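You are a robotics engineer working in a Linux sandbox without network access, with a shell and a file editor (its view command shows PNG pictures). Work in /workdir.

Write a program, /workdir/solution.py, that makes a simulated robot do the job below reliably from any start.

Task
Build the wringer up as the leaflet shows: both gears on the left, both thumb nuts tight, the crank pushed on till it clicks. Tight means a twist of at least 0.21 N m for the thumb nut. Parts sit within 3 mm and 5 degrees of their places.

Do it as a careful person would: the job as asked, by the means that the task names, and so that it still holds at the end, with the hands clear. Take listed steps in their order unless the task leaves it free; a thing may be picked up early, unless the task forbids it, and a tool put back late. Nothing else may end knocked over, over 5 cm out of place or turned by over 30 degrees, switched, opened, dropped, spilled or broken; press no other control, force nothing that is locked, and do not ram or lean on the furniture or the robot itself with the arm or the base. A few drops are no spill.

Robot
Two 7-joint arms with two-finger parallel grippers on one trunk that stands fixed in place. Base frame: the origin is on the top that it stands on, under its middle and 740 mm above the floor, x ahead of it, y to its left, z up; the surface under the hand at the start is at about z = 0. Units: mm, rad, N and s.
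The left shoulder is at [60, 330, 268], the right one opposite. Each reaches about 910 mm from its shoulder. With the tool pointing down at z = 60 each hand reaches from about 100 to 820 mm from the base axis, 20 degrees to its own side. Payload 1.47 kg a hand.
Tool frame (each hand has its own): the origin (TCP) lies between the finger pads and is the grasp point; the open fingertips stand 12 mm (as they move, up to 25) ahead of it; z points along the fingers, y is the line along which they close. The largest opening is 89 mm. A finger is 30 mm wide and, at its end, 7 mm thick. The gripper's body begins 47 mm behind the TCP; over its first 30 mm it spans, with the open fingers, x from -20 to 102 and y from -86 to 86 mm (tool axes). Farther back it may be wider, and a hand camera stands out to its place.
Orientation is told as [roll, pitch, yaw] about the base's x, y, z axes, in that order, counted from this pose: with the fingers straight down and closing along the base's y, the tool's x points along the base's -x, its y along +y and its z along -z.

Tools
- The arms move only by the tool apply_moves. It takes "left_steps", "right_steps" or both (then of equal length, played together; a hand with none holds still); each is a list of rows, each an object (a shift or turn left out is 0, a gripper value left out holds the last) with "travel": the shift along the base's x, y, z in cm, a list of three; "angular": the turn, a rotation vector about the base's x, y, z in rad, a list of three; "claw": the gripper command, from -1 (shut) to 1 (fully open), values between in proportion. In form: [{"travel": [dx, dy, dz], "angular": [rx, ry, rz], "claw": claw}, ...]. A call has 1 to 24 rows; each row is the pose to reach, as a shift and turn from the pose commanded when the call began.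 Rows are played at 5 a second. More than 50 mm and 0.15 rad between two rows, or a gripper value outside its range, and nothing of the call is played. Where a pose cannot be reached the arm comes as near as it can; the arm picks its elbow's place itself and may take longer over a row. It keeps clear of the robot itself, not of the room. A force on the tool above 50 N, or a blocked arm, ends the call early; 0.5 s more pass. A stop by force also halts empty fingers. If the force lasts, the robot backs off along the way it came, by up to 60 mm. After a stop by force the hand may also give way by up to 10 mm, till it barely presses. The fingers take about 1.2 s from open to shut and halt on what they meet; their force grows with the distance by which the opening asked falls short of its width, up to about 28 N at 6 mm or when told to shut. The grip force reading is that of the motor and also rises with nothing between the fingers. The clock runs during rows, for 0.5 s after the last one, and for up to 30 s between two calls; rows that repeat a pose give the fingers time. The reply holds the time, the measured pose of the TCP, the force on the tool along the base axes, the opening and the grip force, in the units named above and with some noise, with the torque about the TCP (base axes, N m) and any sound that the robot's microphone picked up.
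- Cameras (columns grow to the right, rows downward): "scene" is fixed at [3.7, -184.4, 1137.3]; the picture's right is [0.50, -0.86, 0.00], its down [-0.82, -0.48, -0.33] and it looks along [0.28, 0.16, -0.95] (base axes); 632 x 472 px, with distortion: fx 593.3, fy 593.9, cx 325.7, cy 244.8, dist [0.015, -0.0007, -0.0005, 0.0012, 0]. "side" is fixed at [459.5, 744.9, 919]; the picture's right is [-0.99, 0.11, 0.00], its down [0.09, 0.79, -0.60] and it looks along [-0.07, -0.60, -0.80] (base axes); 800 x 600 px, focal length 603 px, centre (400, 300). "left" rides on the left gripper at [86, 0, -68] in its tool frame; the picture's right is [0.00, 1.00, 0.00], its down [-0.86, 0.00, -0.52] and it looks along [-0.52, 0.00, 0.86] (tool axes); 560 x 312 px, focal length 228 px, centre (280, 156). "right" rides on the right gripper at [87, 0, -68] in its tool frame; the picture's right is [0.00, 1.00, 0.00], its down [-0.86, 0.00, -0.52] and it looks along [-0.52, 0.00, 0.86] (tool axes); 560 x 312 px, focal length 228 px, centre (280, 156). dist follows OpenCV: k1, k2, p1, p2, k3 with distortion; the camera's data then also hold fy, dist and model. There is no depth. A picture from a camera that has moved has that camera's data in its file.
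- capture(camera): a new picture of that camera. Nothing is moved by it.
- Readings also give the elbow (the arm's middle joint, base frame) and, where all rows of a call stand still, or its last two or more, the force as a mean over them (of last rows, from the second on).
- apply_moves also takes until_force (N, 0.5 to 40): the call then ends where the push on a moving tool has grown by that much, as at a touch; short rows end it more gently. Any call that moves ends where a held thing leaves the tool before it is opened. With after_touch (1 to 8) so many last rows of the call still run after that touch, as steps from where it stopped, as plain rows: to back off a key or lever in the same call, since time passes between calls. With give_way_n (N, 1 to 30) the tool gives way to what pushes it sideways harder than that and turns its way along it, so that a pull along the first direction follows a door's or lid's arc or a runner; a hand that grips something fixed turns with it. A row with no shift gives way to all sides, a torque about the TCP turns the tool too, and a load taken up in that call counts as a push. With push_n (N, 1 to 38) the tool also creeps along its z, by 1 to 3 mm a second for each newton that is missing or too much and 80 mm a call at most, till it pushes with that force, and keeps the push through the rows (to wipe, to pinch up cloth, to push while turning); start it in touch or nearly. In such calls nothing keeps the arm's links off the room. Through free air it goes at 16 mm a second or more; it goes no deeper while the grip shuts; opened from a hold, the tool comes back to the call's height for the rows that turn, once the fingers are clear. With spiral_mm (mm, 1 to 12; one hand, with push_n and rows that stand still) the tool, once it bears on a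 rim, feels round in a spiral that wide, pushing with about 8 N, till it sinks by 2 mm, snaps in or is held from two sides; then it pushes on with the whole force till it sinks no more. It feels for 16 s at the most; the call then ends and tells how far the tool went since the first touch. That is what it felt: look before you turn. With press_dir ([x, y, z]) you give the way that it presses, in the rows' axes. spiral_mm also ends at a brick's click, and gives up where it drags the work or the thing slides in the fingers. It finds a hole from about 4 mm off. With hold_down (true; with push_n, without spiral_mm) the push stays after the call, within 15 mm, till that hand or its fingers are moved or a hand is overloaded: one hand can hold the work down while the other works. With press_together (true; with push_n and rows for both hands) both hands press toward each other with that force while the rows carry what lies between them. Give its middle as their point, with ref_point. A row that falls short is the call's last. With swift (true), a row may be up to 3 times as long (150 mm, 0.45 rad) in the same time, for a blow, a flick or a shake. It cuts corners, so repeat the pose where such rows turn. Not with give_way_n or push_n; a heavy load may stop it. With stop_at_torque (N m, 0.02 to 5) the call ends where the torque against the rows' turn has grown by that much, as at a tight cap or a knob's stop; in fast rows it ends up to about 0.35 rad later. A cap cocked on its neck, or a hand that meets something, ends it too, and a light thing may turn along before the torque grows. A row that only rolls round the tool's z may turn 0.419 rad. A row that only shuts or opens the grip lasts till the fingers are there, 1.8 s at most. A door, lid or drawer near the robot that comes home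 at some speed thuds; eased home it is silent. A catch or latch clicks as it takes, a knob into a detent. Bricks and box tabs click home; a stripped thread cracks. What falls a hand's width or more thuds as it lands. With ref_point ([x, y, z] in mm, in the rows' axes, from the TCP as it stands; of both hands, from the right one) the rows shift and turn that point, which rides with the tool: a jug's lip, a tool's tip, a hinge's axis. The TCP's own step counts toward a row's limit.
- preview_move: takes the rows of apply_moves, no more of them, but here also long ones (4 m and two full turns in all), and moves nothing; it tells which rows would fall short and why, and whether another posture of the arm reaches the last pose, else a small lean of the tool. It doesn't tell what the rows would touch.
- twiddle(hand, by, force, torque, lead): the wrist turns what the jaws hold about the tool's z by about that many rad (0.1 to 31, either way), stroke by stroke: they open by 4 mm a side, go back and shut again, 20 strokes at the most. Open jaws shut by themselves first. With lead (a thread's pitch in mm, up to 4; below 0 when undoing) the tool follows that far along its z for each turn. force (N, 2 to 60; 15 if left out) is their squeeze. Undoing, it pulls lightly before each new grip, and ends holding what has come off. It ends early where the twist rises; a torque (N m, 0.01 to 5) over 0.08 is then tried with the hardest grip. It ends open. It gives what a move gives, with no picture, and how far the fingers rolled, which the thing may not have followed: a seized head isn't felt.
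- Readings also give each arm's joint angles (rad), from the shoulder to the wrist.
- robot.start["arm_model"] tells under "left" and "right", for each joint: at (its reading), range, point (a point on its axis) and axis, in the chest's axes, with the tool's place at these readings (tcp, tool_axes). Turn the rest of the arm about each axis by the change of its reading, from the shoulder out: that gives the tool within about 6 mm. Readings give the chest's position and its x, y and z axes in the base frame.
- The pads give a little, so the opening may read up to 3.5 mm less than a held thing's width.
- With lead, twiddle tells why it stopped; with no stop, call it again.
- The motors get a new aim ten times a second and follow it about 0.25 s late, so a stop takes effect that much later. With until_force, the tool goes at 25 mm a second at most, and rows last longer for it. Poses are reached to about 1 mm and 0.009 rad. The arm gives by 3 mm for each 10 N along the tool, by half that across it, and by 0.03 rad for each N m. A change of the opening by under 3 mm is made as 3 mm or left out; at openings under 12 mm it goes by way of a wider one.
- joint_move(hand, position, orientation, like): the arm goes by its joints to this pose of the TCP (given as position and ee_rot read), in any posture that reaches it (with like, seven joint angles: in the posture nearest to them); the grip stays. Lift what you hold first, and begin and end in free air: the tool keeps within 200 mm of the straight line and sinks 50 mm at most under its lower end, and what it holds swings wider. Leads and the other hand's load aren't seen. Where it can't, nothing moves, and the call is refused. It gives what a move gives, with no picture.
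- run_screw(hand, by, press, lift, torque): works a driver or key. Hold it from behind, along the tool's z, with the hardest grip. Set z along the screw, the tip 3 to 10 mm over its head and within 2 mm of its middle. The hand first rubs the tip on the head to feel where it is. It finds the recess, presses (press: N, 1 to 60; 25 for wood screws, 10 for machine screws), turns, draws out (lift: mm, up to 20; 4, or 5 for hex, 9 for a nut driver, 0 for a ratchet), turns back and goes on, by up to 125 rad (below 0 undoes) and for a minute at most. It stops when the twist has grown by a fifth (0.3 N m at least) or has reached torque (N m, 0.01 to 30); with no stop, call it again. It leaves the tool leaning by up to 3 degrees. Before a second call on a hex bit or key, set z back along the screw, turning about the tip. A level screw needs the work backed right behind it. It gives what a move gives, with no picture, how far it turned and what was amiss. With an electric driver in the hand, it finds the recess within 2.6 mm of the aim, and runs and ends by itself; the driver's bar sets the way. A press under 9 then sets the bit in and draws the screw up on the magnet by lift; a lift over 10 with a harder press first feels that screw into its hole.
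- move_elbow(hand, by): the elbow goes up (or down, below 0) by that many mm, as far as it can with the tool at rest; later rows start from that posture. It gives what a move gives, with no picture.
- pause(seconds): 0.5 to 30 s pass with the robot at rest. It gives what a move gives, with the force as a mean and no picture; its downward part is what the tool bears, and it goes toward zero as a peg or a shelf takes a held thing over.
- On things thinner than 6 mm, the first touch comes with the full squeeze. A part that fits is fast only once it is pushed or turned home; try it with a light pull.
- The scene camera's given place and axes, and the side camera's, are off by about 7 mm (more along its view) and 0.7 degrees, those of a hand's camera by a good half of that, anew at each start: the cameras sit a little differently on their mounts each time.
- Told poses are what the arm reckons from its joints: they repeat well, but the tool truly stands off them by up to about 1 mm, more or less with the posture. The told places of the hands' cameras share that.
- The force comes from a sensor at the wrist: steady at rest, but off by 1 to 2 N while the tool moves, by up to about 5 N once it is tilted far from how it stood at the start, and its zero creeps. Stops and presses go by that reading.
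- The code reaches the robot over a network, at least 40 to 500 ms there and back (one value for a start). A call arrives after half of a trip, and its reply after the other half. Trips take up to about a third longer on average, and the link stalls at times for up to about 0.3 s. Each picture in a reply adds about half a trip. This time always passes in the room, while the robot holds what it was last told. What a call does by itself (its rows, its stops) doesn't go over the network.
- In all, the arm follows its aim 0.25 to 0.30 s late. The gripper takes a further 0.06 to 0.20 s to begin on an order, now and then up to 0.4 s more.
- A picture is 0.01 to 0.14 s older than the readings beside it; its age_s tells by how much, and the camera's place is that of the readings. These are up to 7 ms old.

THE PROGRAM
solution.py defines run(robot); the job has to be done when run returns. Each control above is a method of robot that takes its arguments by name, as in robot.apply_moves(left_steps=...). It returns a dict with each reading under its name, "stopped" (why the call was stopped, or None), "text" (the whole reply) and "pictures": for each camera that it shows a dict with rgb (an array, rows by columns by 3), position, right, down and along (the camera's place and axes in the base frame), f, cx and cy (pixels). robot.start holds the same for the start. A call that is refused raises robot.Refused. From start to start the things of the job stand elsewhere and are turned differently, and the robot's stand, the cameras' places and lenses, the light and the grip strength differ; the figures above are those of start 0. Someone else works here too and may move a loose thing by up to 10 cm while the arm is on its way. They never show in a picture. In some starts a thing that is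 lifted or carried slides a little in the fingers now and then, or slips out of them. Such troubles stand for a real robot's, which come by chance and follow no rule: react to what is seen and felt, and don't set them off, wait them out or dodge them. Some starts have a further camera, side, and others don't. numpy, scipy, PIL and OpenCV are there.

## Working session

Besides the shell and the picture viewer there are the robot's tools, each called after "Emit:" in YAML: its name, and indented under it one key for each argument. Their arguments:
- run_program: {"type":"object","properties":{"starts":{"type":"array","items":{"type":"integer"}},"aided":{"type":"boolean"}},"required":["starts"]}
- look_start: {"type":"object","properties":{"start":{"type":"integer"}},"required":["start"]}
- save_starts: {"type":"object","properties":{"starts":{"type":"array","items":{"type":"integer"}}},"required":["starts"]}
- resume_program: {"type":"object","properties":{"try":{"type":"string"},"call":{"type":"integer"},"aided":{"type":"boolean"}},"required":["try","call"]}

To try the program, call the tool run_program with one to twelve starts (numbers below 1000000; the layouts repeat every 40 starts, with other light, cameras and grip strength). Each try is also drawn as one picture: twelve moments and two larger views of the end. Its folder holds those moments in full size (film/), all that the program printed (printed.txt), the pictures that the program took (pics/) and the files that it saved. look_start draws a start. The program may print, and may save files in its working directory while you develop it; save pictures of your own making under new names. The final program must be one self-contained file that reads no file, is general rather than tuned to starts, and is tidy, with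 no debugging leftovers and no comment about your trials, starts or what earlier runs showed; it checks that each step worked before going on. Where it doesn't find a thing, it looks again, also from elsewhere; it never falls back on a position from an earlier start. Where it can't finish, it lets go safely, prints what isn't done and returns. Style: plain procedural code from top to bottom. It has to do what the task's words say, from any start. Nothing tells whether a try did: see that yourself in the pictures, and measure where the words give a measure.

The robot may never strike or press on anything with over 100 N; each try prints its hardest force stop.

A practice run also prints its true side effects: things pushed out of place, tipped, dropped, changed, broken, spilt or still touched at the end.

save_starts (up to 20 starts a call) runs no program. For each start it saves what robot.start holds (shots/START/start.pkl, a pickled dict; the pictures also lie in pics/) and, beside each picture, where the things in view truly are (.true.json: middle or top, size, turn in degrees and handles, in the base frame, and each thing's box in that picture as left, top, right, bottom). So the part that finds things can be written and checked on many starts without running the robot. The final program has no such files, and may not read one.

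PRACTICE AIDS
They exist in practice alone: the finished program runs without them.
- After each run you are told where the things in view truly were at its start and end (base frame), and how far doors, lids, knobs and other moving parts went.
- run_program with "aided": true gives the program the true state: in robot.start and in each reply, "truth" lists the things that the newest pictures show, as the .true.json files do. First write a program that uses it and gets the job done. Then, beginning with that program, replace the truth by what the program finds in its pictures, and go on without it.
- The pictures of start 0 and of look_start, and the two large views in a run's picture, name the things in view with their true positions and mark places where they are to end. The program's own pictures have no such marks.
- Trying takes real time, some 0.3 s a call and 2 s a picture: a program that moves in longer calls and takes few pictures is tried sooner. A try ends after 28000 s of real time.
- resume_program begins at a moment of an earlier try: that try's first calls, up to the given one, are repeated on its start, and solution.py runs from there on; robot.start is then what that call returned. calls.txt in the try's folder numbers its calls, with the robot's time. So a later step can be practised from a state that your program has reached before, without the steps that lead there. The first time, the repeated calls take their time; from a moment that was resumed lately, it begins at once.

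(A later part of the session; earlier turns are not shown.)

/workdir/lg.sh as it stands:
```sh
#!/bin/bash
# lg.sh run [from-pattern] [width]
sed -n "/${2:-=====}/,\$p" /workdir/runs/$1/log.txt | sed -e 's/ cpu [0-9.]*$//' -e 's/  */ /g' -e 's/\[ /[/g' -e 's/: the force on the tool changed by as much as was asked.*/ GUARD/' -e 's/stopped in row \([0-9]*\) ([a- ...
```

```bash
cd /workdir; grep -h TILTS runs/015_*/log.txt | sed -e "s/'//g" | cut -c1-330
```

```text
[785 1808] TILTS before [(crank, [0, -165, 53], 91), (driven, [0, -5, 88], 90), (block, [-1, 110, 141], 5), (block, [0, -110, 141], 6), (spring, [-2, -109, 150], 6), (spring, [-2, 111, 150], 5), (top, [1, 4, 124], 90)]
[795 1823] TILTS after [(crank, [1, -159, 54], 90), (driven, [1, -2, 88], 90), (block, [-1, 111, 141], 0), (block, [0, -109, 141], 0), (spring, [-1, -109, 151], 0), (spring, [-1, 111, 151], 0), (top, [1, 6, 124], 90)]
[811 1849] TILTS end left [(crank, [1, -159, 54], 90), (driven, [1, -2, 88], 90), (block, [-1, 111, 141], 0), (block, [0, -109, 141], 0), (spring, [-2, 111, 151], 0), (spring, [-1, -109, 151], 0), (top, [1, 6, 124], 90)]
[821 1867] TILTS end right [(crank, [1, -159, 54], 90), (driven, [1, -2, 88], 90), (block, [-1, 111, 141], 0), (block, [0, -109, 141], 0), (spring, [-2, 111, 151], 0), (spring, [-1, -109, 151], 0), (top, [1, 6, 124], 90)]
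[772 1681] TILTS before [(crank, [0, -165, 53], 90), (driven, [0, -4, 88], 90), (block, [0, -110, 140], 4), (block, [0, 110, 141], 2), (spring, [-2, -110, 150], 4), (spring, [-2, 111, 150], 2), (top, [1, 5, 124], 90)]
[782 1693] TILTS after [(crank, [2, -159, 54], 90), (driven, [1, -2, 88], 90), (block, [0, -109, 141], 0), (block, [0, 111, 141], 0), (spring, [-1, -110, 150], 0), (spring, [-1, 111, 150], 0), (top, [1, 6, 124], 90)]
[799 1719] TILTS end left [(crank, [2, -159, 54], 90), (driven, [0, -2, 88], 90), (block, [0, -110, 141], 0), (block, [0, 110, 141], 1), (spring, [-2, 111, 150], 1), (spring, [-1, -110, 150], 0), (top, [1, 6, 124], 90)]
[808 1733] TILTS end right [(crank, [2, -159, 54], 90), (driven, [0, -2, 88], 90), (block, [0, -110, 141], 0), (block, [0, 110, 141], 1), (spring, [-2, 111, 150], 1), (spring, [-1, -110, 150], 0), (top, [1, 6, 124], 90)]
[906 1995] TILTS before [(crank, [0, -164, 53], 92), (driven, [0, -4, 88], 90), (block, [-1, 111, 141], 2), (block, [0, -109, 141], 1), (spring, [-1, -109, 150], 1), (spring, [-1, 111, 150], 2), (top, [0, 4, 124], 90)]
[916 2009] TILTS after [(crank, [0, -161, 54], 90), (driven, [0, -4, 88], 90), (block, [-1, 110, 141], 0), (block, [0, -110, 141], 0), (spring, [-1, -111, 151], 0), (spring, [-1, 109, 151], 0), (top, [0, 4, 124], 90)]
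[933 2037] TILTS end left [(crank, [0, -161, 54], 90), (driven, [0, -4, 88], 90), (block, [-1, 110, 141], 0), (block, [0, -110, 141], 0), (spring, [-1, -111, 151], 0), (spring, [-1, 109, 151], 0), (top, [0, 4, 124], 90)]
[942 2054] TILTS end right [(crank, [0, -161, 54], 90), (driven, [0, -4, 88], 90), (block, [-1, 110, 141], 0), (block, [0, -110, 141], 0), (spring, [-1, -111, 151], 0), (spring, [-1, 109, 151], 0), (top, [0, 4, 124], 90)]
[910 1955] TILTS before [(crank, [0, -166, 54], 90), (driven, [0, -5, 88], 90), (block, [-1, 111, 141], 4), (block, [0, -109, 141], 6), (spring, [-2, -109, 150], 6), (spring, [-2, 111, 150], 4), (top, [1, 5, 124], 90)]
[920 1968] TILTS after [(crank, [1, -159, 54], 90), (driven, [1, -2, 88], 90), (block, [-1, 111, 141], 0), (block, [0, -109, 141], 1), (spring, [-2, -109, 150], 1), (spring, [-2, 111, 151], 0), (top, [1, 6, 124], 90)]
[937 1995] TILTS end left [(crank, [1, -159, 54], 90), (driven, [1, -2, 88], 90), (block, [-1, 111, 141], 0), (block, [0, -109, 141], 1), (spring, [-2, -109, 150], 1), (spring, [-2, 111, 151], 0), (top, [1, 6, 124], 90)]
[947 2014] TILTS end right [(crank, [1, -159, 54], 90), (driven, [1, -2, 88], 90), (block, [-1, 111, 141], 0), (block, [0, -109, 141], 1), (spring, [-2, -109, 150], 1), (spring, [-2, 111, 151], 0), (top, [1, 6, 124], 90)]
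[801 1809] TILTS before [(crank, [-1, -165, 54], 91), (driven, [0, -5, 88], 90), (block, [-1, 110, 141], 6), (block, [0, -110, 141], 4), (spring, [-2, -109, 150], 4), (spring, [-2, 110, 150], 6), (top, [1, 4, 124], 90)]
[811 1822] TILTS after [(crank, [1, -159, 54], 90), (driven, [1, -2, 88], 90), (block, [-1, 111, 141], 0), (block, [0, -109, 141], 0), (spring, [-1, -109, 151], 0), (spring, [-1, 111, 151], 0), (top, [1, 6, 124], 90)]
[827 1847] TILTS end left [(crank, [1, -159, 54], 90), (driven, [1, -2, 88], 90), (block, [-1, 111, 141], 0), (block, [0, -109, 141], 0), (spring, [-2, 111, 151], 0), (spring, [-1, -109, 151], 0), (top, [1, 6, 124], 90)]
[836 1862] TILTS end right [(crank, [1, -159, 54], 90), (driven, [1, -2, 88], 90), (block, [-1, 111, 141], 0), (block, [0, -109, 141], 0), (spring, [-2, 111, 151], 0), (spring, [-1, -109, 151], 0), (top, [1, 6, 124], 90)]
[855 1904] TILTS before [(crank, [0, -166, 54], 90), (driven, [0, -2, 88], 90), (block, [0, -109, 141], 4), (block, [0, 111, 141], 5), (spring, [-2, 111, 150], 5), (spring, [-1, -109, 151], 4), (top, [0, 5, 124], 90)]
[865 1918] TILTS after [(crank, [-2, -162, 54], 90), (driven, [0, -5, 88], 90), (block, [0, -111, 141], 0), (block, [0, 109, 141], 0), (spring, [-1, 110, 150], 0), (spring, [0, -110, 150], 0), (top, [0, 3, 124], 90)]
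```

```bash
cd /workdir; for s in 0 16 27 30 34; do echo "--- $s"; ./lg.sh 015_start$s "===== crank" 230 | grep -v TILTS | grep -v identify; done
```

```text
--- 0
[678 1602] ===== crank
[678 1602] plan_relay True
[686 1618] examine 0.74 [0.2 -0.3 0.1]
[691 1627] pick_up crank left sup 0.74 moved [0.1 0.6 0.4] width 24.1 cost 0.7 lean 20
[695 1635] am left [490.1, 198.3, 30.7] [-0.4, -0.4, 0.2] 24.1 | row 7 GUARD
[711 1668] put_down crank at [490.5 198.3 31. ]
[720 1686] find_again crank
[720 1686] plan_relay True
[727 1700] examine 0.64 [0.3 0.4 -0.2]
[732 1709] pick_up crank left sup 0.64 moved [-0.4 1.6 -1. ] width 23.5 cost 1.7 lean 20
[736 1719] am left [489.9, 269.8, 56.4] [-0.2, -0.7, 1.8] 23.5 | row 6 GUARD
[754 1756] put_down crank at [490.5 269.8 57.5]
[761 1769] examine 0.75 [1.6 0.2 -0.4]
[766 1778] pick_up crank right sup 0.75 moved [2.2 -0.3 -0.4] width 23.5 cost 1.1 lean 29
[766 1778] route none
[766 1778] route none
[772 1795] post_watcher ['left', 'right'] cam [-377. -387. 169.]
[775 1796] mg 2 sup 0.75 change [0.6 -1. 1.7 1.6 -0.1 -0.7] at [-0.1 -194.8 89.6 1.7 -0.1 -0.5] ERR [-0. -0. -0.6] yaw 91.0 tilt 93
[780 1803] mg 2 sup 0.73 change [-0.3 0. 0.3 0.4 0.2 0. ] at [-0.1 -150.5 88.1 0. 0.3 -0. ] ERR [0. 0.3 0. ] yaw 110.0 tilt 91
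[782 1807] insert at [0. -130.4 88.1 0.3 -0.2 -0. ] F [-0.4, 0.3, -1.1]
[786 1808] am right [341.1, -100.3, 96.3] [-5.4, -26.8, 2.1] 23.5 | heard: snap
[789 1814] mg 2 sup 0.62 change [0.4 -4.7 -1.1 -0.3 -0.4 0.3] at [1.5 -123.9 86.4 -0.9 -0.4 -0.3] ERR [0.8 0.3 -2.1] yaw 172.0 tilt 90
[795 1823] push_on ok
[801 1830] inspect [-0.1 1.8 0.2 -0.3 1.9 2.4] sup 0.67 ERR [-0.8 -1.8 -1.1] yaw 177.0 tilt 90
[823 1874] END real 1835
--- 16
[681 1523] ===== crank
[681 1523] plan_relay True
[689 1534] examine 0.52 [0.3 -0.2 0.6]
[694 1542] pick_up crank left sup 0.52 moved [-0.4 0.5 -0.5] width 23.8 cost 0.1 lean 0
[698 1549] am left [615.8, 389.1, 27.0] [-0.9, -0.1, 0.6] 23.8 | row 7 GUARD
[711 1577] put_down crank at [615.1 390.1 27. ]
[711 1577] plan_relay True
[718 1594] examine 0.59 [-0.3 0.3 0.1]
[723 1602] pick_up crank left sup 0.59 moved [-1.2 -0.4 -0.7] width 23.8 cost 0.4 lean 20
[727 1612] am left [315.6, 268.4, 57.8] [-1.4, -0.1, -0.5] 23.8 | row 6 GUARD
[733 1624] put_down crank at [315.6 268.5 57.6]
[742 1641] examine 0.68 [1.3 0.5 -0.4]
[747 1649] pick_up crank right sup 0.68 moved [-0.2 1.4 -0.3] width 23.8 cost 0.6 lean 11
[747 1649] route none
[748 1650] REFUSED joint_move right it found no way there; nothing moved
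[748 1650] from [1.24, 0.46, 0.12, 1.57, -0.27, 1.09, -1.65] to [0.67, 0.1, 0.1, 2.19, -1.55, -0.04, -1.27] other [1.25, -0.16, -1.84, 1.51, -0.01, 1.9, 0.7] [415.5 131.1 229.8 -30.4 132. 34.7]
[748 1650] preview every row is in reach
[751 1655] REFUSED joint_move right it found no way there; nothing moved
[751 1655] from [0.04, -0.19, 0.38, 2.51, -1.14, 0.57, -0.04] to [-0.4, 0.25, 0.08, 2.5, -1.95, -1.49, 0.38] other [1.25, -0.16, -1.84, 1.51, -0.01, 1.9, 0.7] [340.7 -176. 272.3 -77.7 -77.7 -63.6]
[751 1655] preview every row is in reach
[752 1655] REFUSED joint_move right it found no way there; nothing moved
[752 1655] from [0.04, -0.19, 0.38, 2.51, -1.14, 0.57, -0.04] to [-0.3, -0.2, 0.31, 2.35, -1.67, -0.34, -0.17] other [1.25, -0.16, -1.84, 1.51, -0.01, 1.9, 0.7] [549.3 -174.9 302.7 70.6 116.2 56.3]
[752 1655] preview every row is in reach
[759 1669] post_watcher ['left', 'right'] cam [250. -386. 128.]
[762 1670] mg 2 sup 0.68 change [0.6 -1.7 1.5 1.4 0.1 -0.2] at [0.3 -195.5 89.6 1.5 0.1 -0.2] ERR [1. -2.1 0.5] yaw 100.0 tilt 92
[767 1676] mg 2 sup 0.58 change [-0.3 0.4 0.1 0.6 -0.4 -0.6] at [0.1 -149.4 88. 0.5 -0.7 -0.7] ERR [-0.1 -0.5 0.6] yaw 96.0 tilt 91
[769 1680] insert at [-0.5 -130.4 87.9 -0.1 -0. 0.2] F [-0.3, -0.3, -0.9]
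[773 1681] am right [341.8, -99.0, 91.9] [-7.4, -25.9, 3.0] 23.8 | heard: snap
[776 1686] mg 2 sup 0.55 change [-0.3 -5.3 -1.4 -0.5 2.5 0.8] at [0.7 -123.4 86.2 -0.9 2.7 0.6] ERR [-0.6 -0.4 -1.3] yaw 179.0 tilt 90
[782 1693] push_on ok
[788 1699] inspect [1. 2.2 -0.1 -0.5 -1.3 -0.9] sup 0.62 ERR [-1.1 -2.9 -0.2] yaw 1.0 tilt 90
[810 1740] END real 1808
--- 27
[779 1749] ===== crank
[779 1749] plan_relay True
[787 1765] examine 0.70 [-0.1 -0.1 0.1]
[792 1774] pick_up crank left sup 0.70 moved [0.5 0.2 0.2] width 24.0 cost 0.6 lean 20
[798 1787] am left [383.1, 287.8, 30.4] [-0.2, 1.1, 0.4] 24.0 | row 6 GUARD
[808 1806] put_down crank at [382.7 287.5 31. ]
[808 1806] plan_relay True
[815 1817] examine 0.64 [0.6 -1.2 0. ]
[820 1826] pick_up crank left sup 0.64 moved [1. -0.3 -0.5] width 23.6 cost 3.5 lean 20
[820 1826] REFUSED joint_move left it found no way there; nothing moved
[820 1826] from [-0.03, -0.51, 0.04, 2.94, 0.56, 0.52, 1.92] to [-0.65, 0.42, 0.05, 2.08, 0.87, 1.61, -2.61] other [1.28, -0.16, -1.88, 1.5, -0.0, 1.9, 0.7] [455.7 368.1 142.6 83.6 -83.9 58.5]
[820 1826] preview left hand would fall short: row 1 (row 1: joint 7 at its end (1 is at the shoulder); short by 11.0 mm and 0.227 rad; another posture of the arm reaches the last pose)
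[822 1828] REFUSED joint_move left it found no way there; nothing moved
[822 1828] from [-0.12, -0.7, 0.08, 2.84, 0.43, 0.81, 2.04] to [-0.65, 0.42, 0.05, 2.08, 0.87, 1.61, -2.61] other [1.28, -0.16, -1.88, 1.5, -0.0, 1.9, 0.7] [455.7 368.1 142.6 83.6 -83.9 58.5]
[822 1828] preview left hand would fall short: row 1 (row 1: the arm would meet the robot's body; short by 11.0 mm and 0.244 rad; another posture of the arm reaches the last pose)
[823 1828] PRINT crank: no clear way for the left arm
[826 1834] am left [379.4, 291.9, 30.7] [-1.0, 0.0, 1.3] 23.6 | row 6 GUARD
[844 1872] put_down crank at [378.4 291.9 30.7]
[844 1872] ===== crank
[844 1872] plan_relay True
[851 1889] examine 0.59 [0.1 -0.8 0. ]
[856 1898] pick_up crank left sup 0.59 moved [1.1 -0.9 -0.4] width 23.6 cost 3.5 lean 20
[856 1898] REFUSED joint_move left it found no way there; nothing moved
[856 1898] from [-0.07, -0.51, 0.1, 2.94, 0.58, 0.53, 1.91] to [-0.88, 0.44, 0.31, 2.08, 0.8, 1.55, -2.56] other [1.24, -0.16, -1.82, 1.51, -0.01, 1.89, 0.71] [456.3 368. 142.6 83.2 -84.2 58.2]
[856 1898] preview left hand would fall short: row 1 (row 1: joint 7 at its end (1 is at the shoulder); short by 10.0 mm and 0.244 rad; another posture of the arm reaches the last pose)
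[861 1910] am left [456.2, 319.0, 57.1] [1.3, -1.7, 0.5] 23.6 | row 7 GUARD
[874 1936] put_down crank at [455.7 319.1 57.6]
[883 1956] examine 0.70 [0.8 0.3 -0.3]
[888 1964] pick_up crank right sup 0.70 moved [0.6 0.4 -0.3] width 23.6 cost 0.9 lean 20
[888 1964] route none
[888 1964] route none
[893 1982] post_watcher ['left', 'right'] cam [127. -386. 169.]
[896 1983] mg 2 sup 0.75 change [-1. -1.4 1.1 1.7 0.2 0.5] at [-1.1 -195.6 88.7 1.5 0.2 0.5] ERR [-0.4 -1.4 0.3] yaw 111.0 tilt 93
[901 1989] mg 2 sup 0.68 change [0.4 -0.5 0.4 0.3 -0.3 -0.7] at [-0.1 -149.8 88.9 0.5 -0.3 -0.6] ERR [-0.8 -1.2 0.2] yaw 119.0 tilt 91
[903 1994] insert at [0. -130.9 87.9 -0.1 -0.1 0.2] F [1.9, -0.5, -0.1]
[907 1995] am right [291.2, -49.9, 95.0] [0.6, -1.0, -0.6] 23.6 | heard: snap / row 17 GUARD
[910 2001] mg 2 sup 0.55 change [-0.1 -5. -1.1 -1. -0. -0.1] at [0.5 -124.3 86.7 -1.3 0.2 -0.4] ERR [-0.4 -0.8 -0.9] yaw 180.0 tilt 90
[916 2009] push_on ok
[922 2016] inspect [0.7 -0.1 0.2 -0.3 -1. -2.7] sup 0.69 ERR [-0.4 -0.2 -0.4] yaw 179.0 tilt 90
[944 2062] END real 1866
--- 30
[818 1790] ===== crank
[818 1790] plan_relay True
[826 1804] examine 0.68 [-0.2 0. 0. ]
[831 1812] pick_up crank left sup 0.68 moved [-0.2 0.3 -0.4] width 23.5 cost 0.2 lean 0
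[835 1820] am left [346.2, 290.1, 27.0] [0.3, 0.4, 0.2] 23.5 | row 7 GUARD
[849 1847] put_down crank at [345.9 289.9 27.7]
[849 1847] plan_relay True
[858 1866] examine 0.63 [1.8 -0.4 -0.3]
[863 1874] pick_up crank right sup 0.63 moved [-0.1 -1.1 -0.3] width 23.5 cost 0.6 lean 12
[868 1886] am right [279.9, -101.9, 65.8] [0.6, -0.1, 0.8] 23.5 | row 7 GUARD
[881 1910] put_down crank at [279.4 -101.7 67. ]
[888 1922] examine 0.73 [-1.3 0.3 -0.2]
[893 1930] pick_up crank right sup 0.73 moved [0.1 -1.4 -0.1] width 24.1 cost 0.8 lean 29
[893 1930] route none
[893 1930] route none
[893 1930] route none
[893 1930] route none
[897 1944] post_watcher ['left', 'right'] cam [169. 0. 248.]
[900 1945] mg 2 sup 0.72 change [0.8 -0.6 -0.8 1.4 -0.4 -0.8] at [0.5 -194. 86.8 1.6 -0.3 -1. ] ERR [0.6 -0.2 -0.1] yaw 89.0 tilt 93
[905 1950] mg 2 sup 0.77 change [-0.2 0.5 -0.4 0.3 0.1 -0.3] at [-0.3 -149.9 87.8 -0.1 -0.2 -0.2] ERR [0.1 0.9 -1. ] yaw 98.0 tilt 91
[907 1954] insert at [-0.1 -131.1 87.5 -0.3 -0.2 0.3] F [0.7, -1.8, -3.2]
[911 1955] am right [291.4, -50.2, 99.6] [-4.2, -29.1, 2.4] 23.5 | heard: snap
[914 1960] mg 2 sup 0.65 change [0.3 -5.4 -3. -0.6 0. 0.5] at [1.3 -123.6 84.5 -1.2 0.4 -0.2] ERR [0.4 0.5 -3.6] yaw 179.0 tilt 90
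[920 1968] push_on ok
[926 1974] inspect [0.6 2.8 -0.8 -0.6 1.2 0.6] sup 0.64 ERR [-0.5 -1.7 -0.8] yaw 179.0 tilt 90
[950 2022] END real 1899
--- 34
[718 1668] ===== crank
[718 1668] plan_relay True
[726 1682] examine 0.68 [0.7 -0.2 0.4]
[731 1690] pick_up crank left sup 0.68 moved [-0.8 0.3 -0.1] width 23.5 cost 0.1 lean 0
[734 1696] am left [615.5, 425.0, 27.1] [0.5, -0.1, 1.0] 23.5 | row 7 GUARD
[742 1710] put_down crank at [615. 425.8 27. ]
[742 1710] plan_relay True
[750 1722] examine 0.66 [-0. -0. -0.1]
[755 1730] pick_up crank left sup 0.66 moved [-0.9 0.7 -0.8] width 23.5 cost 0.5 lean 20
[759 1739] am left [490.7, 269.1, 55.8] [0.2, -0.4, 2.0] 23.5 | row 6 GUARD
[769 1758] put_down crank at [490.6 269. 57.5]
[777 1771] examine 0.74 [1.2 0.1 -0.2]
[782 1779] pick_up crank right sup 0.74 moved [1.8 -0.1 -0.2] width 23.5 cost 1.1 lean 29
[782 1779] route none
[782 1779] route none
[788 1798] post_watcher ['left', 'right'] cam [-378. -386. 169.]
[791 1799] mg 2 sup 0.83 change [-0.3 -0.7 1.2 1.5 0.5 0.1] at [-0.4 -195.5 89. 1.5 0.4 0.4] ERR [-0.7 -0.3 -0.3] yaw 108.0 tilt 93
[796 1805] mg 2 sup 0.81 change [0.2 -0.2 0.2 0.2 -0. -0.1] at [-0.3 -149.9 88.6 0.3 -0. -0.4] ERR [-0.8 -0.4 -0. ] yaw 111.0 tilt 91
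[798 1808] insert at [-0.5 -131. 87.6 -0.1 0.4 0.1] F [-0.2, 0.2, -0.5]
[802 1809] am right [341.0, -100.3, 97.6] [-4.6, -27.0, 3.0] 23.5 | heard: snap
[805 1815] mg 2 sup 0.66 change [0. -4.9 -1. 0.1 -0.3 0.2] at [1.3 -124. 86.7 -0.7 0.2 0.2] ERR [-0.1 -0.1 -1.3] yaw 179.0 tilt 90
[811 1822] push_on ok
[817 1829] inspect [0.9 2.3 -0.3 -0.2 2. 1.6] sup 0.71 ERR [-1.3 -2.2 -0.4] yaw 180.0 tilt 90
[838 1870] END real 1812
```

```bash
cd /workdir; grep -h -A1 -B1 "twiddle" runs/015_start0/log.txt | cut -c1-420 | head -30; echo; grep -h "twiddle" runs/015_start{8,16,27,30,34}/log.txt | grep -v "rolled 2[01]" | sed -e 's/  */ /g' | cut -c1-260
```

```text
[543 982] insert at [  20.4  110.   180.5    0.6   -0.1 -150.1] F [1.8, -0.5, 0.1] cpu 0.4
[544 982]    twiddle left [359.4, 160.2, 202.7] [0.0, -0.7, 0.6] 42.0 | fingers rolled: 20.001 / strokes: 7
[545 1049]    twiddle left [359.4, 159.9, 198.2] [-0.1, -0.6, 0.4] 41.2 | fingers rolled: 16.057 / strokes: 6
[546 1113]    twiddle left [358.9, 159.2, 196.7] [0.0, -0.4, 0.7] 40.3 | fingers rolled: 6.405 / strokes: 6 / stopped: the twist at the wrist rose to the torque asked for
[547 1162]    twiddle left [359.5, 159.8, 196.6] [-0.2, -0.6, 0.6] 41.2 | fingers rolled: 0.017 / strokes: 2 / stopped: the twist at the wrist rose to the torque asked for
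[547 1174] tighten True cpu 0.1
--
[602 1298] insert at [  20.1 -109.9  180.9   -0.2    0.2  119.9] F [-0.8, -0.3, 1.8] cpu 0.9
[603 1298]    twiddle left [359.5, -59.8, 205.0] [0.1, -0.9, 0.5] 41.2 | fingers rolled: 18.151 / strokes: 7
[604 1362]    twiddle left [359.4, -59.5, 201.7] [0.0, -0.7, 0.5] 41.2 | fingers rolled: 15.882 / strokes: 6
[605 1425]    twiddle left [359.4, -59.4, 200.4] [0.2, -0.6, 0.6] 41.2 | fingers rolled: 5.742 / strokes: 5 / stopped: the twist at the wrist rose to the torque asked for
[606 1471]    twiddle left [359.4, -59.5, 200.2] [0.2, -0.5, 0.8] 41.2 | fingers rolled: 0.0 / strokes: 2 / stopped: the twist at the wrist rose to the torque asked for
[606 1483] tighten True cpu 0.1

[588 1068] twiddle right [360.3, -139.9, 206.3] [-0.7, -0.1, 0.2] 42.0 | fingers rolled: 18.675 / strokes: 7
[589 1133] twiddle right [359.7, -140.0, 203.0] [-1.1, 0.0, 0.1] 40.7 | fingers rolled: 15.708 / strokes: 6
[590 1195] twiddle right [359.9, -140.9, 201.5] [-1.2, -0.8, 0.2] 40.3 | fingers rolled: 7.732 / strokes: 7 / stopped: the twist at the wrist rose to the torque asked for
[591 1251] twiddle right [360.0, -141.2, 201.3] [-1.5, -0.6, 0.1] 41.2 | fingers rolled: 0.017 / strokes: 2 / stopped: the twist at the wrist rose to the torque asked for
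[632 1323] twiddle right [360.5, -360.2, 207.1] [-1.6, -0.3, -0.3] 41.2 | fingers rolled: 19.024 / strokes: 7
[633 1387] twiddle right [360.7, -360.5, 203.8] [-1.6, -0.1, -0.1] 41.2 | fingers rolled: 15.708 / strokes: 6
[634 1449] twiddle right [359.7, -359.6, 202.4] [-1.6, -0.6, 0.4] 40.3 | fingers rolled: 6.318 / strokes: 6 / stopped: the twist at the wrist rose to the torque asked for
[635 1503] twiddle right [359.7, -359.6, 202.2] [-1.6, 0.0, 0.2] 41.6 | fingers rolled: 0.017 / strokes: 2 / stopped: the twist at the wrist rose to the torque asked for
[545 937] twiddle left [359.7, 159.8, 205.5] [0.2, 0.1, -0.1] 41.2 | fingers rolled: 19.373 / strokes: 7
[546 1002] twiddle left [359.6, 159.7, 203.5] [0.1, 0.1, -0.2] 41.2 | fingers rolled: 15.708 / strokes: 6
[547 1063] twiddle left [359.7, 160.2, 201.9] [0.0, 0.2, 0.0] 40.3 | fingers rolled: 6.336 / strokes: 5 / stopped: the twist at the wrist rose to the torque asked for
[548 1108] twiddle left [359.8, 159.9, 201.7] [0.0, 0.1, 0.0] 41.2 | fingers rolled: 0.017 / strokes: 2 / stopped: the twist at the wrist rose to the torque asked for
[603 1234] twiddle left [360.2, -60.4, 205.7] [-0.1, 0.3, 0.1] 41.9 | fingers rolled: 18.326 / strokes: 7
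[604 1298] twiddle left [360.1, -60.2, 201.7] [-0.3, 0.3, 0.0] 41.2 | fingers rolled: 15.708 / strokes: 6
[605 1358] twiddle left [360.2, -60.7, 200.5] [-0.2, 0.2, 0.0] 41.2 | fingers rolled: 6.353 / strokes: 5 / stopped: the twist at the wrist rose to the torque asked for
[606 1403] twiddle left [360.2, -60.7, 200.2] [-0.2, 0.2, -0.2] 41.2 | fingers rolled: 0.017 / strokes: 2 / stopped: the twist at the wrist rose to the torque asked for
[585 1063] twiddle left [309.8, 210.1, 203.4] [-0.7, 0.3, -0.4] 42.0 | fingers rolled: 19.548 / strokes: 7
[586 1128] twiddle left [309.9, 209.9, 200.2] [-0.4, 0.2, -0.2] 41.2 | fingers rolled: 15.708 / strokes: 6
[587 1192] twiddle left [309.9, 209.7, 198.5] [-0.6, 0.4, -0.2] 41.2 | fingers rolled: 6.318 / strokes: 5 / stopped: the twist at the wrist rose to the torque asked for
[588 1238] twiddle left [309.9, 209.6, 198.3] [-0.6, 0.2, -0.2] 41.2 | fingers rolled: 0.0 / strokes: 2 / stopped: the twist at the wrist rose to the torque asked for
[621 1302] twiddle left [309.9, -10.2, 205.7] [-0.6, 0.1, -0.4] 42.0 | fingers rolled: 18.326 / strokes: 7
[622 1366] twiddle left [309.7, -9.4, 203.1] [-0.6, 0.1, -0.4] 42.0 | fingers rolled: 15.708 / strokes: 6
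[623 1428] twiddle left [309.8, -9.8, 202.4] [-0.8, 0.3, -0.4] 42.0 | fingers rolled: 6.912 / strokes: 5 / stopped: the twist at the wrist rose to the torque asked for
[624 1476] twiddle left [310.0, -9.9, 202.3] [-0.7, 0.2, -0.5] 41.2 | fingers rolled: 0.0 / strokes: 2 / stopped: the twist at the wrist rose to the torque asked for
[671 1200] twiddle left [309.6, 210.6, 206.2] [0.2, 0.2, -0.4] 42.0 | fingers rolled: 19.548 / strokes: 7
[672 1266] twiddle left [309.8, 210.2, 203.3] [0.1, 0.1, -0.2] 41.2 | fingers rolled: 15.708 / strokes: 6
[673 1329] twiddle left [309.6, 210.2, 204.1] [0.1, 0.5, -0.3] 41.2 | fingers rolled: 6.318 / strokes: 5 / stopped: the twist at the wrist rose to the torque asked for
[674 1374] twiddle left [309.7, 209.9, 204.0] [0.1, 0.3, -0.1] 41.2 | fingers rolled: 0.017 / strokes: 2 / stopped: the twist at the wrist rose to the torque asked for
[743 1494] twiddle left [309.9, -9.1, 205.0] [0.3, 0.6, 0.0] 42.0 | fingers rolled: 18.326 / strokes: 7
[744 1558] twiddle left [309.5, -8.6, 201.6] [-0.1, 0.4, -0.2] 42.0 | fingers rolled: 15.708 / strokes: 6
[745 1621] twiddle left [310.3, -9.1, 200.0] [0.1, 0.5, -0.2] 42.0 | fingers rolled: 6.545 / strokes: 5 / stopped: the twist at the wrist rose to the torque asked for
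[746 1667] twiddle left [310.4, -9.2, 199.8] [0.1, 0.6, -0.2] 41.2 | fingers rolled: 0.0 / strokes: 2 / stopped: the twist at the wrist rose to the torque asked for
[542 975] twiddle left [360.4, 159.7, 204.7] [0.1, 0.0, 0.6] 42.0 | fingers rolled: 19.373 / strokes: 7
[543 1041] twiddle left [359.9, 160.0, 200.5] [0.1, 0.1, 0.6] 42.0 | fingers rolled: 15.708 / strokes: 6
[544 1105] twiddle left [360.0, 160.1, 199.6] [0.3, 0.0, 0.7] 42.5 | fingers rolled: 6.318 / strokes: 5 / stopped: the twist at the wrist rose to the torque asked for
[545 1151] twiddle left [360.4, 160.2, 198.9] [0.1, 0.0, 0.4] 40.5 | fingers rolled: 2.007 / strokes: 3
[638 1355] twiddle left [360.2, -60.1, 205.1] [0.2, -0.3, 0.6] 42.0 | fingers rolled: 18.326 / strokes: 7
[639 1419] twiddle left [360.3, -59.7, 201.8] [0.1, -0.3, 0.6] 41.2 | fingers rolled: 15.708 / strokes: 6
[640 1482] twiddle left [360.1, -59.9, 200.6] [0.1, -0.2, 0.7] 41.2 | fingers rolled: 6.318 / strokes: 5 / stopped: the twist at the wrist rose to the torque asked for
[641 1528] twiddle left [360.2, -59.6, 200.1] [-0.1, -0.3, 0.9] 40.5 | fingers rolled: 2.007 / strokes: 3
```

```bash
cd /workdir; ls runs/015_start34 | head -40; cat runs/015_start34/printed.txt | head -20; grep -n "twiddle" runs/015_start34/calls.txt | cut -c1-250; for s in 0 8 16 27 30 34; do echo "--- $s"; grep -h "inspect" runs/015_start$s/log.txt | sed -e 's/  */ /g' -e 's/ cpu.*//' | awk '{printf "%s\n",$0}' | cut -c1-130; done
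```

```text
calls.txt
ck_00_143.bin
ck_01_176.bin
ck_02_209.bin
ck_03_240.bin
ck_04_275.bin
ck_05_312.bin
ck_06_352.bin
ck_07_385.bin
ck_08_418.bin
ck_09_453.bin
ck_10_486.bin
ck_11_551.bin
ck_11_564.bin
ck_11_575.bin
ck_11_585.bin
ck_12_647.bin
ck_13_684.bin
ck_14_718.bin
film
film.png
log.txt
pics
printed.txt
shots.pkl
solution.py
right thumb nut: the right hand does not reach the thumb nut
right thumb nut: the right hand does not reach the thumb nut
right thumb nut: the right hand does not reach the thumb nut
542:542 1040.9 s twiddle
543:543 1104.7 s twiddle
544:544 1150.6 s twiddle
545:545 1168.9 s twiddle
638:638 1419.4 s twiddle
639:639 1482.2 s twiddle
640:640 1527.6 s twiddle
641:641 1545.1 s twiddle
--- 0
[181 372] inspect [-0.3 0.8 -0.2 -0.5 -2. 0.3] sup 0.80 ERR [ 0. -0.2 -0.4] yaw -90.0 tilt 0
[239 458] inspect [-0.2 -0.4 -0.7 -0.5 -0.3 0.4] sup 0.54 ERR [-0.1 0.7 -0.4] yaw -90.0 tilt 0
[272 516] inspect [ 0.6 -0.7 -0.5 -0.6 -0.2 0.2] sup 0.64 ERR [ 0.2 0.7 -0.5] yaw 90.0 tilt 0
[307 588] inspect [-0.8 0.2 -0. -0.1 0. 0. ] sup 0.96 ERR [ 1. 1.2 -0.4] yaw -180.0 tilt 90
[341 647] inspect [ 0.7 0.1 -0.3 0.1 -0. 0.1] sup 0.91 ERR [-1. 0.7 -0.4] yaw 0.0 tilt 90
[381 710] inspect [ 0.7 -0.2 -0.6 -0.9 -4.9 0.4] sup 0.81 ERR [ 0.9 0.7 -0.4] yaw 90.0 tilt 6
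[415 761] inspect [ 0.6 -0.2 -1.1 1. -3.9 0.4] sup 0.88 ERR [ 0.2 0.7 -0.5] yaw -90.0 tilt 5
[448 816] inspect [-2. 1. -1. 1.1 -0.3 0. ] sup 0.70 ERR [ 0.9 -0.3 0.6] yaw 158.0 tilt 4
[480 872] inspect [-1. 0.9 -0.1 0.4 -3.5 0. ] sup 0.59 ERR [ 1.2 -0.3 0.5] yaw 157.0 tilt 6
[513 927] inspect [0.1 0.7 1.2 0. 0.2 0.2] sup 0.93 ERR [ 0. -0.3 -1.4] yaw -90.0 tilt 0
[553 1179] inspect [-0.8 -0. 1.2 0.4 -0.7 -0. ] sup 0.71 ERR [-0.1 0.7 -1.9] yaw 19.0 tilt 0
[612 1488] inspect [-0.6 -0.2 1. 0.3 -1.4 0. ] sup 0.78 ERR [ 0.2 0.7 -2. ] yaw 13.0 tilt 0
[645 1538] inspect [-0.4 0.4 -0.1 0.2 -0. 0.1] sup 0.90 ERR [ 0. 0.7 -0.4] yaw -90.0 tilt 0
[678 1602] inspect [ 0.6 0.2 -0.1 0.2 -0.3 -0.1] sup 0.87 ERR [ 0. -0.2 -0.4] yaw -90.0 tilt 0
[801 1830] inspect [-0.1 1.8 0.2 -0.3 1.9 2.4] sup 0.67 ERR [-0.8 -1.8 -1.1] yaw 177.0 tilt 90
--- 8
[192 397] inspect [-0.9 0.4 -0.3 0.1 -0.3 0.2] sup 0.90 ERR [ 0.8 -0.3 -0.4] yaw 90.0 tilt 0
[224 453] inspect [ 0.2 -0.5 -1. -1.4 0.4 -0.7] sup 0.87 ERR [-0.1 0.7 -0.4] yaw 90.0 tilt 0
[261 511] inspect [ 0.5 -0.3 -0.8 -0.4 -0.6 0.1] sup 0.42 ERR [-0. 0.7 -0.5] yaw -90.0 tilt 0
[296 598] inspect [-0.9 -0.6 -0.7 0.2 0. -0. ] sup 0.96 ERR [ 0.9 1.2 -0.4] yaw 0.0 tilt 90
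[328 649] inspect [ 0.1 -1. -0.6 0.2 -0. -0.2] sup 0.94 ERR [-0. 1.7 -0.4] yaw 179.0 tilt 90
[365 713] inspect [ 0.3 -0. -0.8 0.4 -4.4 0.1] sup 0.85 ERR [-0. 0.7 -0.4] yaw 90.0 tilt 6
[407 777] inspect [-0.2 -0.3 -0.4 -0.5 2.5 0.7] sup 0.77 ERR [ 0. 0.7 -0.5] yaw 90.0 tilt 4
[443 840] inspect [-1.2 0.7 -0.3 0.7 -2.6 -0. ] sup 0.86 ERR [1. 0.7 0.6] yaw 83.0 tilt 5
[515 946] inspect [-0.1 0.5 -0.1 0.7 -1.5 0. ] sup 0.92 ERR [ 0. 0.7 -0.5] yaw 87.0 tilt 1
[548 999] inspect [ 0.6 0.1 0.8 0.3 -0.2 0. ] sup 0.92 ERR [-1. -0.3 -1.4] yaw -90.0 tilt 0
[597 1268] inspect [-0. -0.2 1. -0.8 1. -0. ] sup 0.75 ERR [ 0. 0.7 -2. ] yaw 102.0 tilt 0
[641 1520] inspect [ 0.6 -0.7 1.1 -0.7 -1.8 -0. ] sup 0.64 ERR [ 0. 0.7 -2. ] yaw -131.0 tilt 0
[676 1575] inspect [ 0.1 -0.4 -0.2 0.1 0.1 0.1] sup 0.92 ERR [-0.1 1.7 -0.4] yaw -90.0 tilt 0
[711 1632] inspect [ 0. 0.1 -0.5 0.1 -0.4 -0. ] sup 0.96 ERR [-0.1 -0.3 -0.5] yaw -90.0 tilt 0
--- 16
[166 308] inspect [-0.2 0.5 -0.1 0.4 -0.6 -0. ] sup 0.95 ERR [ 1.2 -1.4 0.4] yaw -90.0 tilt 0
[219 375] inspect [ 0.2 -0.5 -0.3 -0.4 -0.6 0.6] sup 0.50 ERR [1.1 0.6 0.4] yaw 90.0 tilt 0
[253 453] inspect [ 0.4 -0.8 -1.1 -0.7 0.1 0.5] sup 0.60 ERR [ 0.9 -0.4 0.4] yaw 90.0 tilt 0
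[288 508] inspect [-0.8 0.7 -0.3 -0.1 0. -0.1] sup 0.95 ERR [ 2. -0.9 0.4] yaw 180.0 tilt 90
[324 566] inspect [ 0.6 0.1 -0.5 0.2 -0. 0.1] sup 0.86 ERR [-0. -0.4 0.4] yaw 0.0 tilt 90
[357 615] inspect [-0.2 0.4 -0.7 0.1 -1.6 -0.3] sup 0.87 ERR [ 1.1 -0.4 0.4] yaw -90.0 tilt 1
[416 714] inspect [-0.5 -0.1 -0.5 -0.1 -0.6 -0.2] sup 0.90 ERR [ 0.8 -0.4 0.4] yaw 90.0 tilt 1
[449 764] inspect [-0.8 0.5 -0.7 0.3 -0.5 0. ] sup 0.71 ERR [ 2. -0.4 1.4] yaw 67.0 tilt 1
[481 837] inspect [-0.7 -0.3 -0.7 -0.1 -1.7 0. ] sup 0.81 ERR [ 1.8 -0.4 1.4] yaw -158.0 tilt 2
[515 889] inspect [ 0.4 0.5 0.5 0.1 -0.1 0.1] sup 0.96 ERR [ 0.9 -1.4 -0.6] yaw -90.0 tilt 0
[554 1124] inspect [ 0.6 -0. 0.3 -1.8 -1.6 0. ] sup 0.74 ERR [ 1. -0.4 -1.1] yaw -29.0 tilt 0
[612 1419] inspect [ 0.5 -0.8 1.2 -2.4 -1.3 -0. ] sup 0.84 ERR [ 0.7 -0.4 -1.1] yaw 164.0 tilt 0
[645 1464] inspect [-0.1 0.1 -0.9 0.1 0.4 0.1] sup 0.90 ERR [ 0. -0.3 0.3] yaw -90.0 tilt 0
[681 1523] inspect [ 0.4 -0.1 -1.1 0.2 -0.5 -0. ] sup 0.97 ERR [ 1. -0.5 0.5] yaw -90.0 tilt 0
[788 1699] inspect [ 1. 2.2 -0.1 -0.5 -1.3 -0.9] sup 0.62 ERR [-1.1 -2.9 -0.2] yaw 1.0 tilt 90
--- 27
[184 377] inspect [-0.2 -0.1 -1. 0. -2.1 0. ] sup 0.87 ERR [-0.3 0.3 0.4] yaw -90.0 tilt 0
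[217 441] inspect [ 0.5 0.1 -0.8 -0.5 0. 0.1] sup 0.81 ERR [-0.1 -0.8 0.6] yaw 90.0 tilt 0
[251 503] inspect [ 0.6 -0.2 -0.3 0.1 -0.4 0.1] sup 0.70 ERR [-0.3 0.2 0.2] yaw 90.0 tilt 0
[284 558] inspect [-0.4 -0.3 -0.3 0. -0. 0.2] sup 0.97 ERR [-0.2 0.7 0.4] yaw 0.0 tilt 90
[322 614] inspect [-0. -0.9 -0.3 -0.2 -0. 0.2] sup 0.87 ERR [-0.2 2.1 0.4] yaw 0.0 tilt 90
[363 675] inspect [-0.2 0.4 -0.6 0.1 -1.7 -0.2] sup 0.91 ERR [1. 0.1 0.6] yaw 90.0 tilt 1
[429 783] inspect [-0.5 -0.1 1.1 2.6 -0.1 0.2] sup 0.88 ERR [-0.3 0.1 -0.8] yaw -90.0 tilt 4
[462 844] inspect [ 0.2 0.7 -0.3 0.6 0.5 0. ] sup 0.89 ERR [-0. 0.1 1.6] yaw 22.0 tilt 1
[521 956] inspect [-1.1 -0.2 0.3 0.8 2. 0. ] sup 0.73 ERR [-0.3 0.1 1.2] yaw -71.0 tilt 0
[555 1013] inspect [ 0.1 0.4 0.9 0.1 0.1 -0.2] sup 0.94 ERR [-0.1 -0.9 -0.6] yaw -90.0 tilt 0
[594 1255] inspect [-0.1 -0.1 0.9 -1.6 -0. -0. ] sup 0.70 ERR [ 0. 0. -1.] yaw 168.0 tilt 0
[630 1494] inspect [ 0.6 -0.3 1.1 -1.6 -2. -0. ] sup 0.90 ERR [-0.2 0. -1.4] yaw -55.0 tilt 0
[696 1604] inspect [-0.3 -0. -0.1 0.2 -0.2 -0.1] sup 0.89 ERR [-0.2 0.2 0.4] yaw -90.0 tilt 0
[779 1749] inspect [-0. 0.1 -0.6 0.1 -0.7 0. ] sup 0.88 ERR [-0.2 0.1 0.3] yaw 90.0 tilt 0
[922 2016] inspect [ 0.7 -0.1 0.2 -0.3 -1. -2.7] sup 0.69 ERR [-0.4 -0.2 -0.4] yaw 179.0 tilt 90
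--- 30
[190 367] inspect [-0.1 -0. -0.6 0.4 -0.5 -0.2] sup 0.89 ERR [ 0.4 0.9 -0.1] yaw 90.0 tilt 0
[265 506] inspect [ 0.6 -0.2 -0.5 -0.7 -0.3 -0. ] sup 0.71 ERR [ 0.4 0.8 -0. ] yaw 91.0 tilt 0
[345 633] inspect [-0.2 0.1 -1.1 0.2 -0.2 -0.1] sup 0.44 ERR [ 0.5 0.8 -0.3] yaw 90.0 tilt 0
[381 691] inspect [-0.9 -0.8 -0.2 0.1 0. -0.2] sup 0.97 ERR [ 1.4 1.3 -0.2] yaw 0.0 tilt 90
[414 736] inspect [ 0.7 -0.1 -0.4 -0. -0. -0.1] sup 0.93 ERR [-0.6 0.7 -0.1] yaw 0.0 tilt 90
[448 788] inspect [ 0. -0.2 -0.5 -1.1 -2.2 0.3] sup 0.89 ERR [ 1.4 0.7 -0. ] yaw 90.0 tilt 2
[536 972] inspect [ 0.4 0.1 -0.2 0.5 -4.5 0.3] sup 0.88 ERR [ 0.5 0.7 -0.3] yaw 90.0 tilt 6
[570 1030] inspect [-0.9 0.4 -0. 0.3 -0.7 -0. ] sup 0.74 ERR [1.4 0.7 1. ] yaw -8.0 tilt 3
[610 1088] inspect [-1.2 -0.1 0.2 -0.4 -0.5 0. ] sup 0.64 ERR [1.5 0.7 0.7] yaw 178.0 tilt 5
[642 1157] inspect [ 0.1 0.4 0.7 -0. 0.6 0. ] sup 0.96 ERR [ 0.5 -0.3 -1.1] yaw -90.0 tilt 0
[680 1392] inspect [-0.1 -0.1 0.7 -2. -0.7 -0. ] sup 0.79 ERR [ 0.4 0.7 -1.5] yaw 141.0 tilt 0
[752 1684] inspect [ 0.3 -0.2 0.8 -2.4 -1.8 -0. ] sup 0.85 ERR [ 0.5 0.7 -1.8] yaw -58.0 tilt 0
[785 1731] inspect [-0.4 0.5 -0.1 0.2 -0.1 -0. ] sup 0.91 ERR [ 0.4 -0.2 -0.1] yaw -90.0 tilt 0
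[818 1790] inspect [ 0.1 0.1 -0.3 0. -1. -0.1] sup 0.97 ERR [ 0.4 0.8 -0.2] yaw -90.0 tilt 0
[926 1974] inspect [ 0.6 2.8 -0.8 -0.6 1.2 0.6] sup 0.64 ERR [-0.5 -1.7 -0.8] yaw 179.0 tilt 90
--- 34
[176 358] inspect [ 0.4 0.9 -1. 0.1 0.1 0.1] sup 0.88 ERR [-0.4 -0.7 0.1] yaw 90.0 tilt 0
[209 410] inspect [ 0.9 0. -0.9 0.1 -0.6 -0.1] sup 0.44 ERR [-0.5 0.3 0.1] yaw -90.0 tilt 0
[240 465] inspect [ 0.6 -0.5 -0.4 -0.1 0. -0.4] sup 0.63 ERR [-1.4 0.3 0.1] yaw 90.0 tilt 0
[275 534] inspect [-0.6 -0.1 -0.3 -0. 0. 0. ] sup 0.96 ERR [0.6 0.8 0.1] yaw -180.0 tilt 90
[312 596] inspect [ 0.6 -0.3 -0.2 -0. 0. -0.1] sup 0.88 ERR [-1.5 0.3 0.1] yaw 0.0 tilt 90
[352 650] inspect [ 0.5 -0.2 -0.6 -0.4 -4.8 -0.5] sup 0.82 ERR [0.4 0.3 0.1] yaw 90.0 tilt 5
[385 700] inspect [ 0.3 -0.1 -0.2 -0.5 -3.1 -0.3] sup 0.90 ERR [-0.4 0.3 0.1] yaw 90.0 tilt 3
[418 753] inspect [-0.8 0.6 -0.4 1.1 -3.2 -0. ] sup 0.84 ERR [0.4 0.3 1.1] yaw -119.0 tilt 5
[453 810] inspect [-0.8 0.3 -0.5 0.4 -2. 0. ] sup 0.83 ERR [ 0.6 -0.7 1.1] yaw -29.0 tilt 4
[486 862] inspect [ 0.6 0.6 0.9 0. -0.3 0.1] sup 0.94 ERR [-1.5 -0.7 -0.9] yaw -90.0 tilt 0
[551 1174] inspect [-1.1 0.2 1.4 0.5 -0.8 0. ] sup 0.71 ERR [-0.6 0.3 -1.4] yaw 170.0 tilt 0
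[647 1550] inspect [ 0.2 -0.7 1. -1.4 -2.7 -0. ] sup 0.82 ERR [-0.4 0.3 -1.4] yaw 177.0 tilt 0
[684 1603] inspect [ 0.4 0.4 -0.6 0.1 0.1 0.1] sup 0.99 ERR [-0.5 0.2 0.1] yaw -90.0 tilt 0
[718 1668] inspect [-0.6 -0.1 -0.7 0.1 -0.2 -0. ] sup 0.84 ERR [0.5 0.3 0.1] yaw -90.0 tilt 0
[817 1829] inspect [ 0.9 2.3 -0.3 -0.2 2. 1.6] sup 0.71 ERR [-1.3 -2.2 -0.4] yaw 180.0 tilt 90
```

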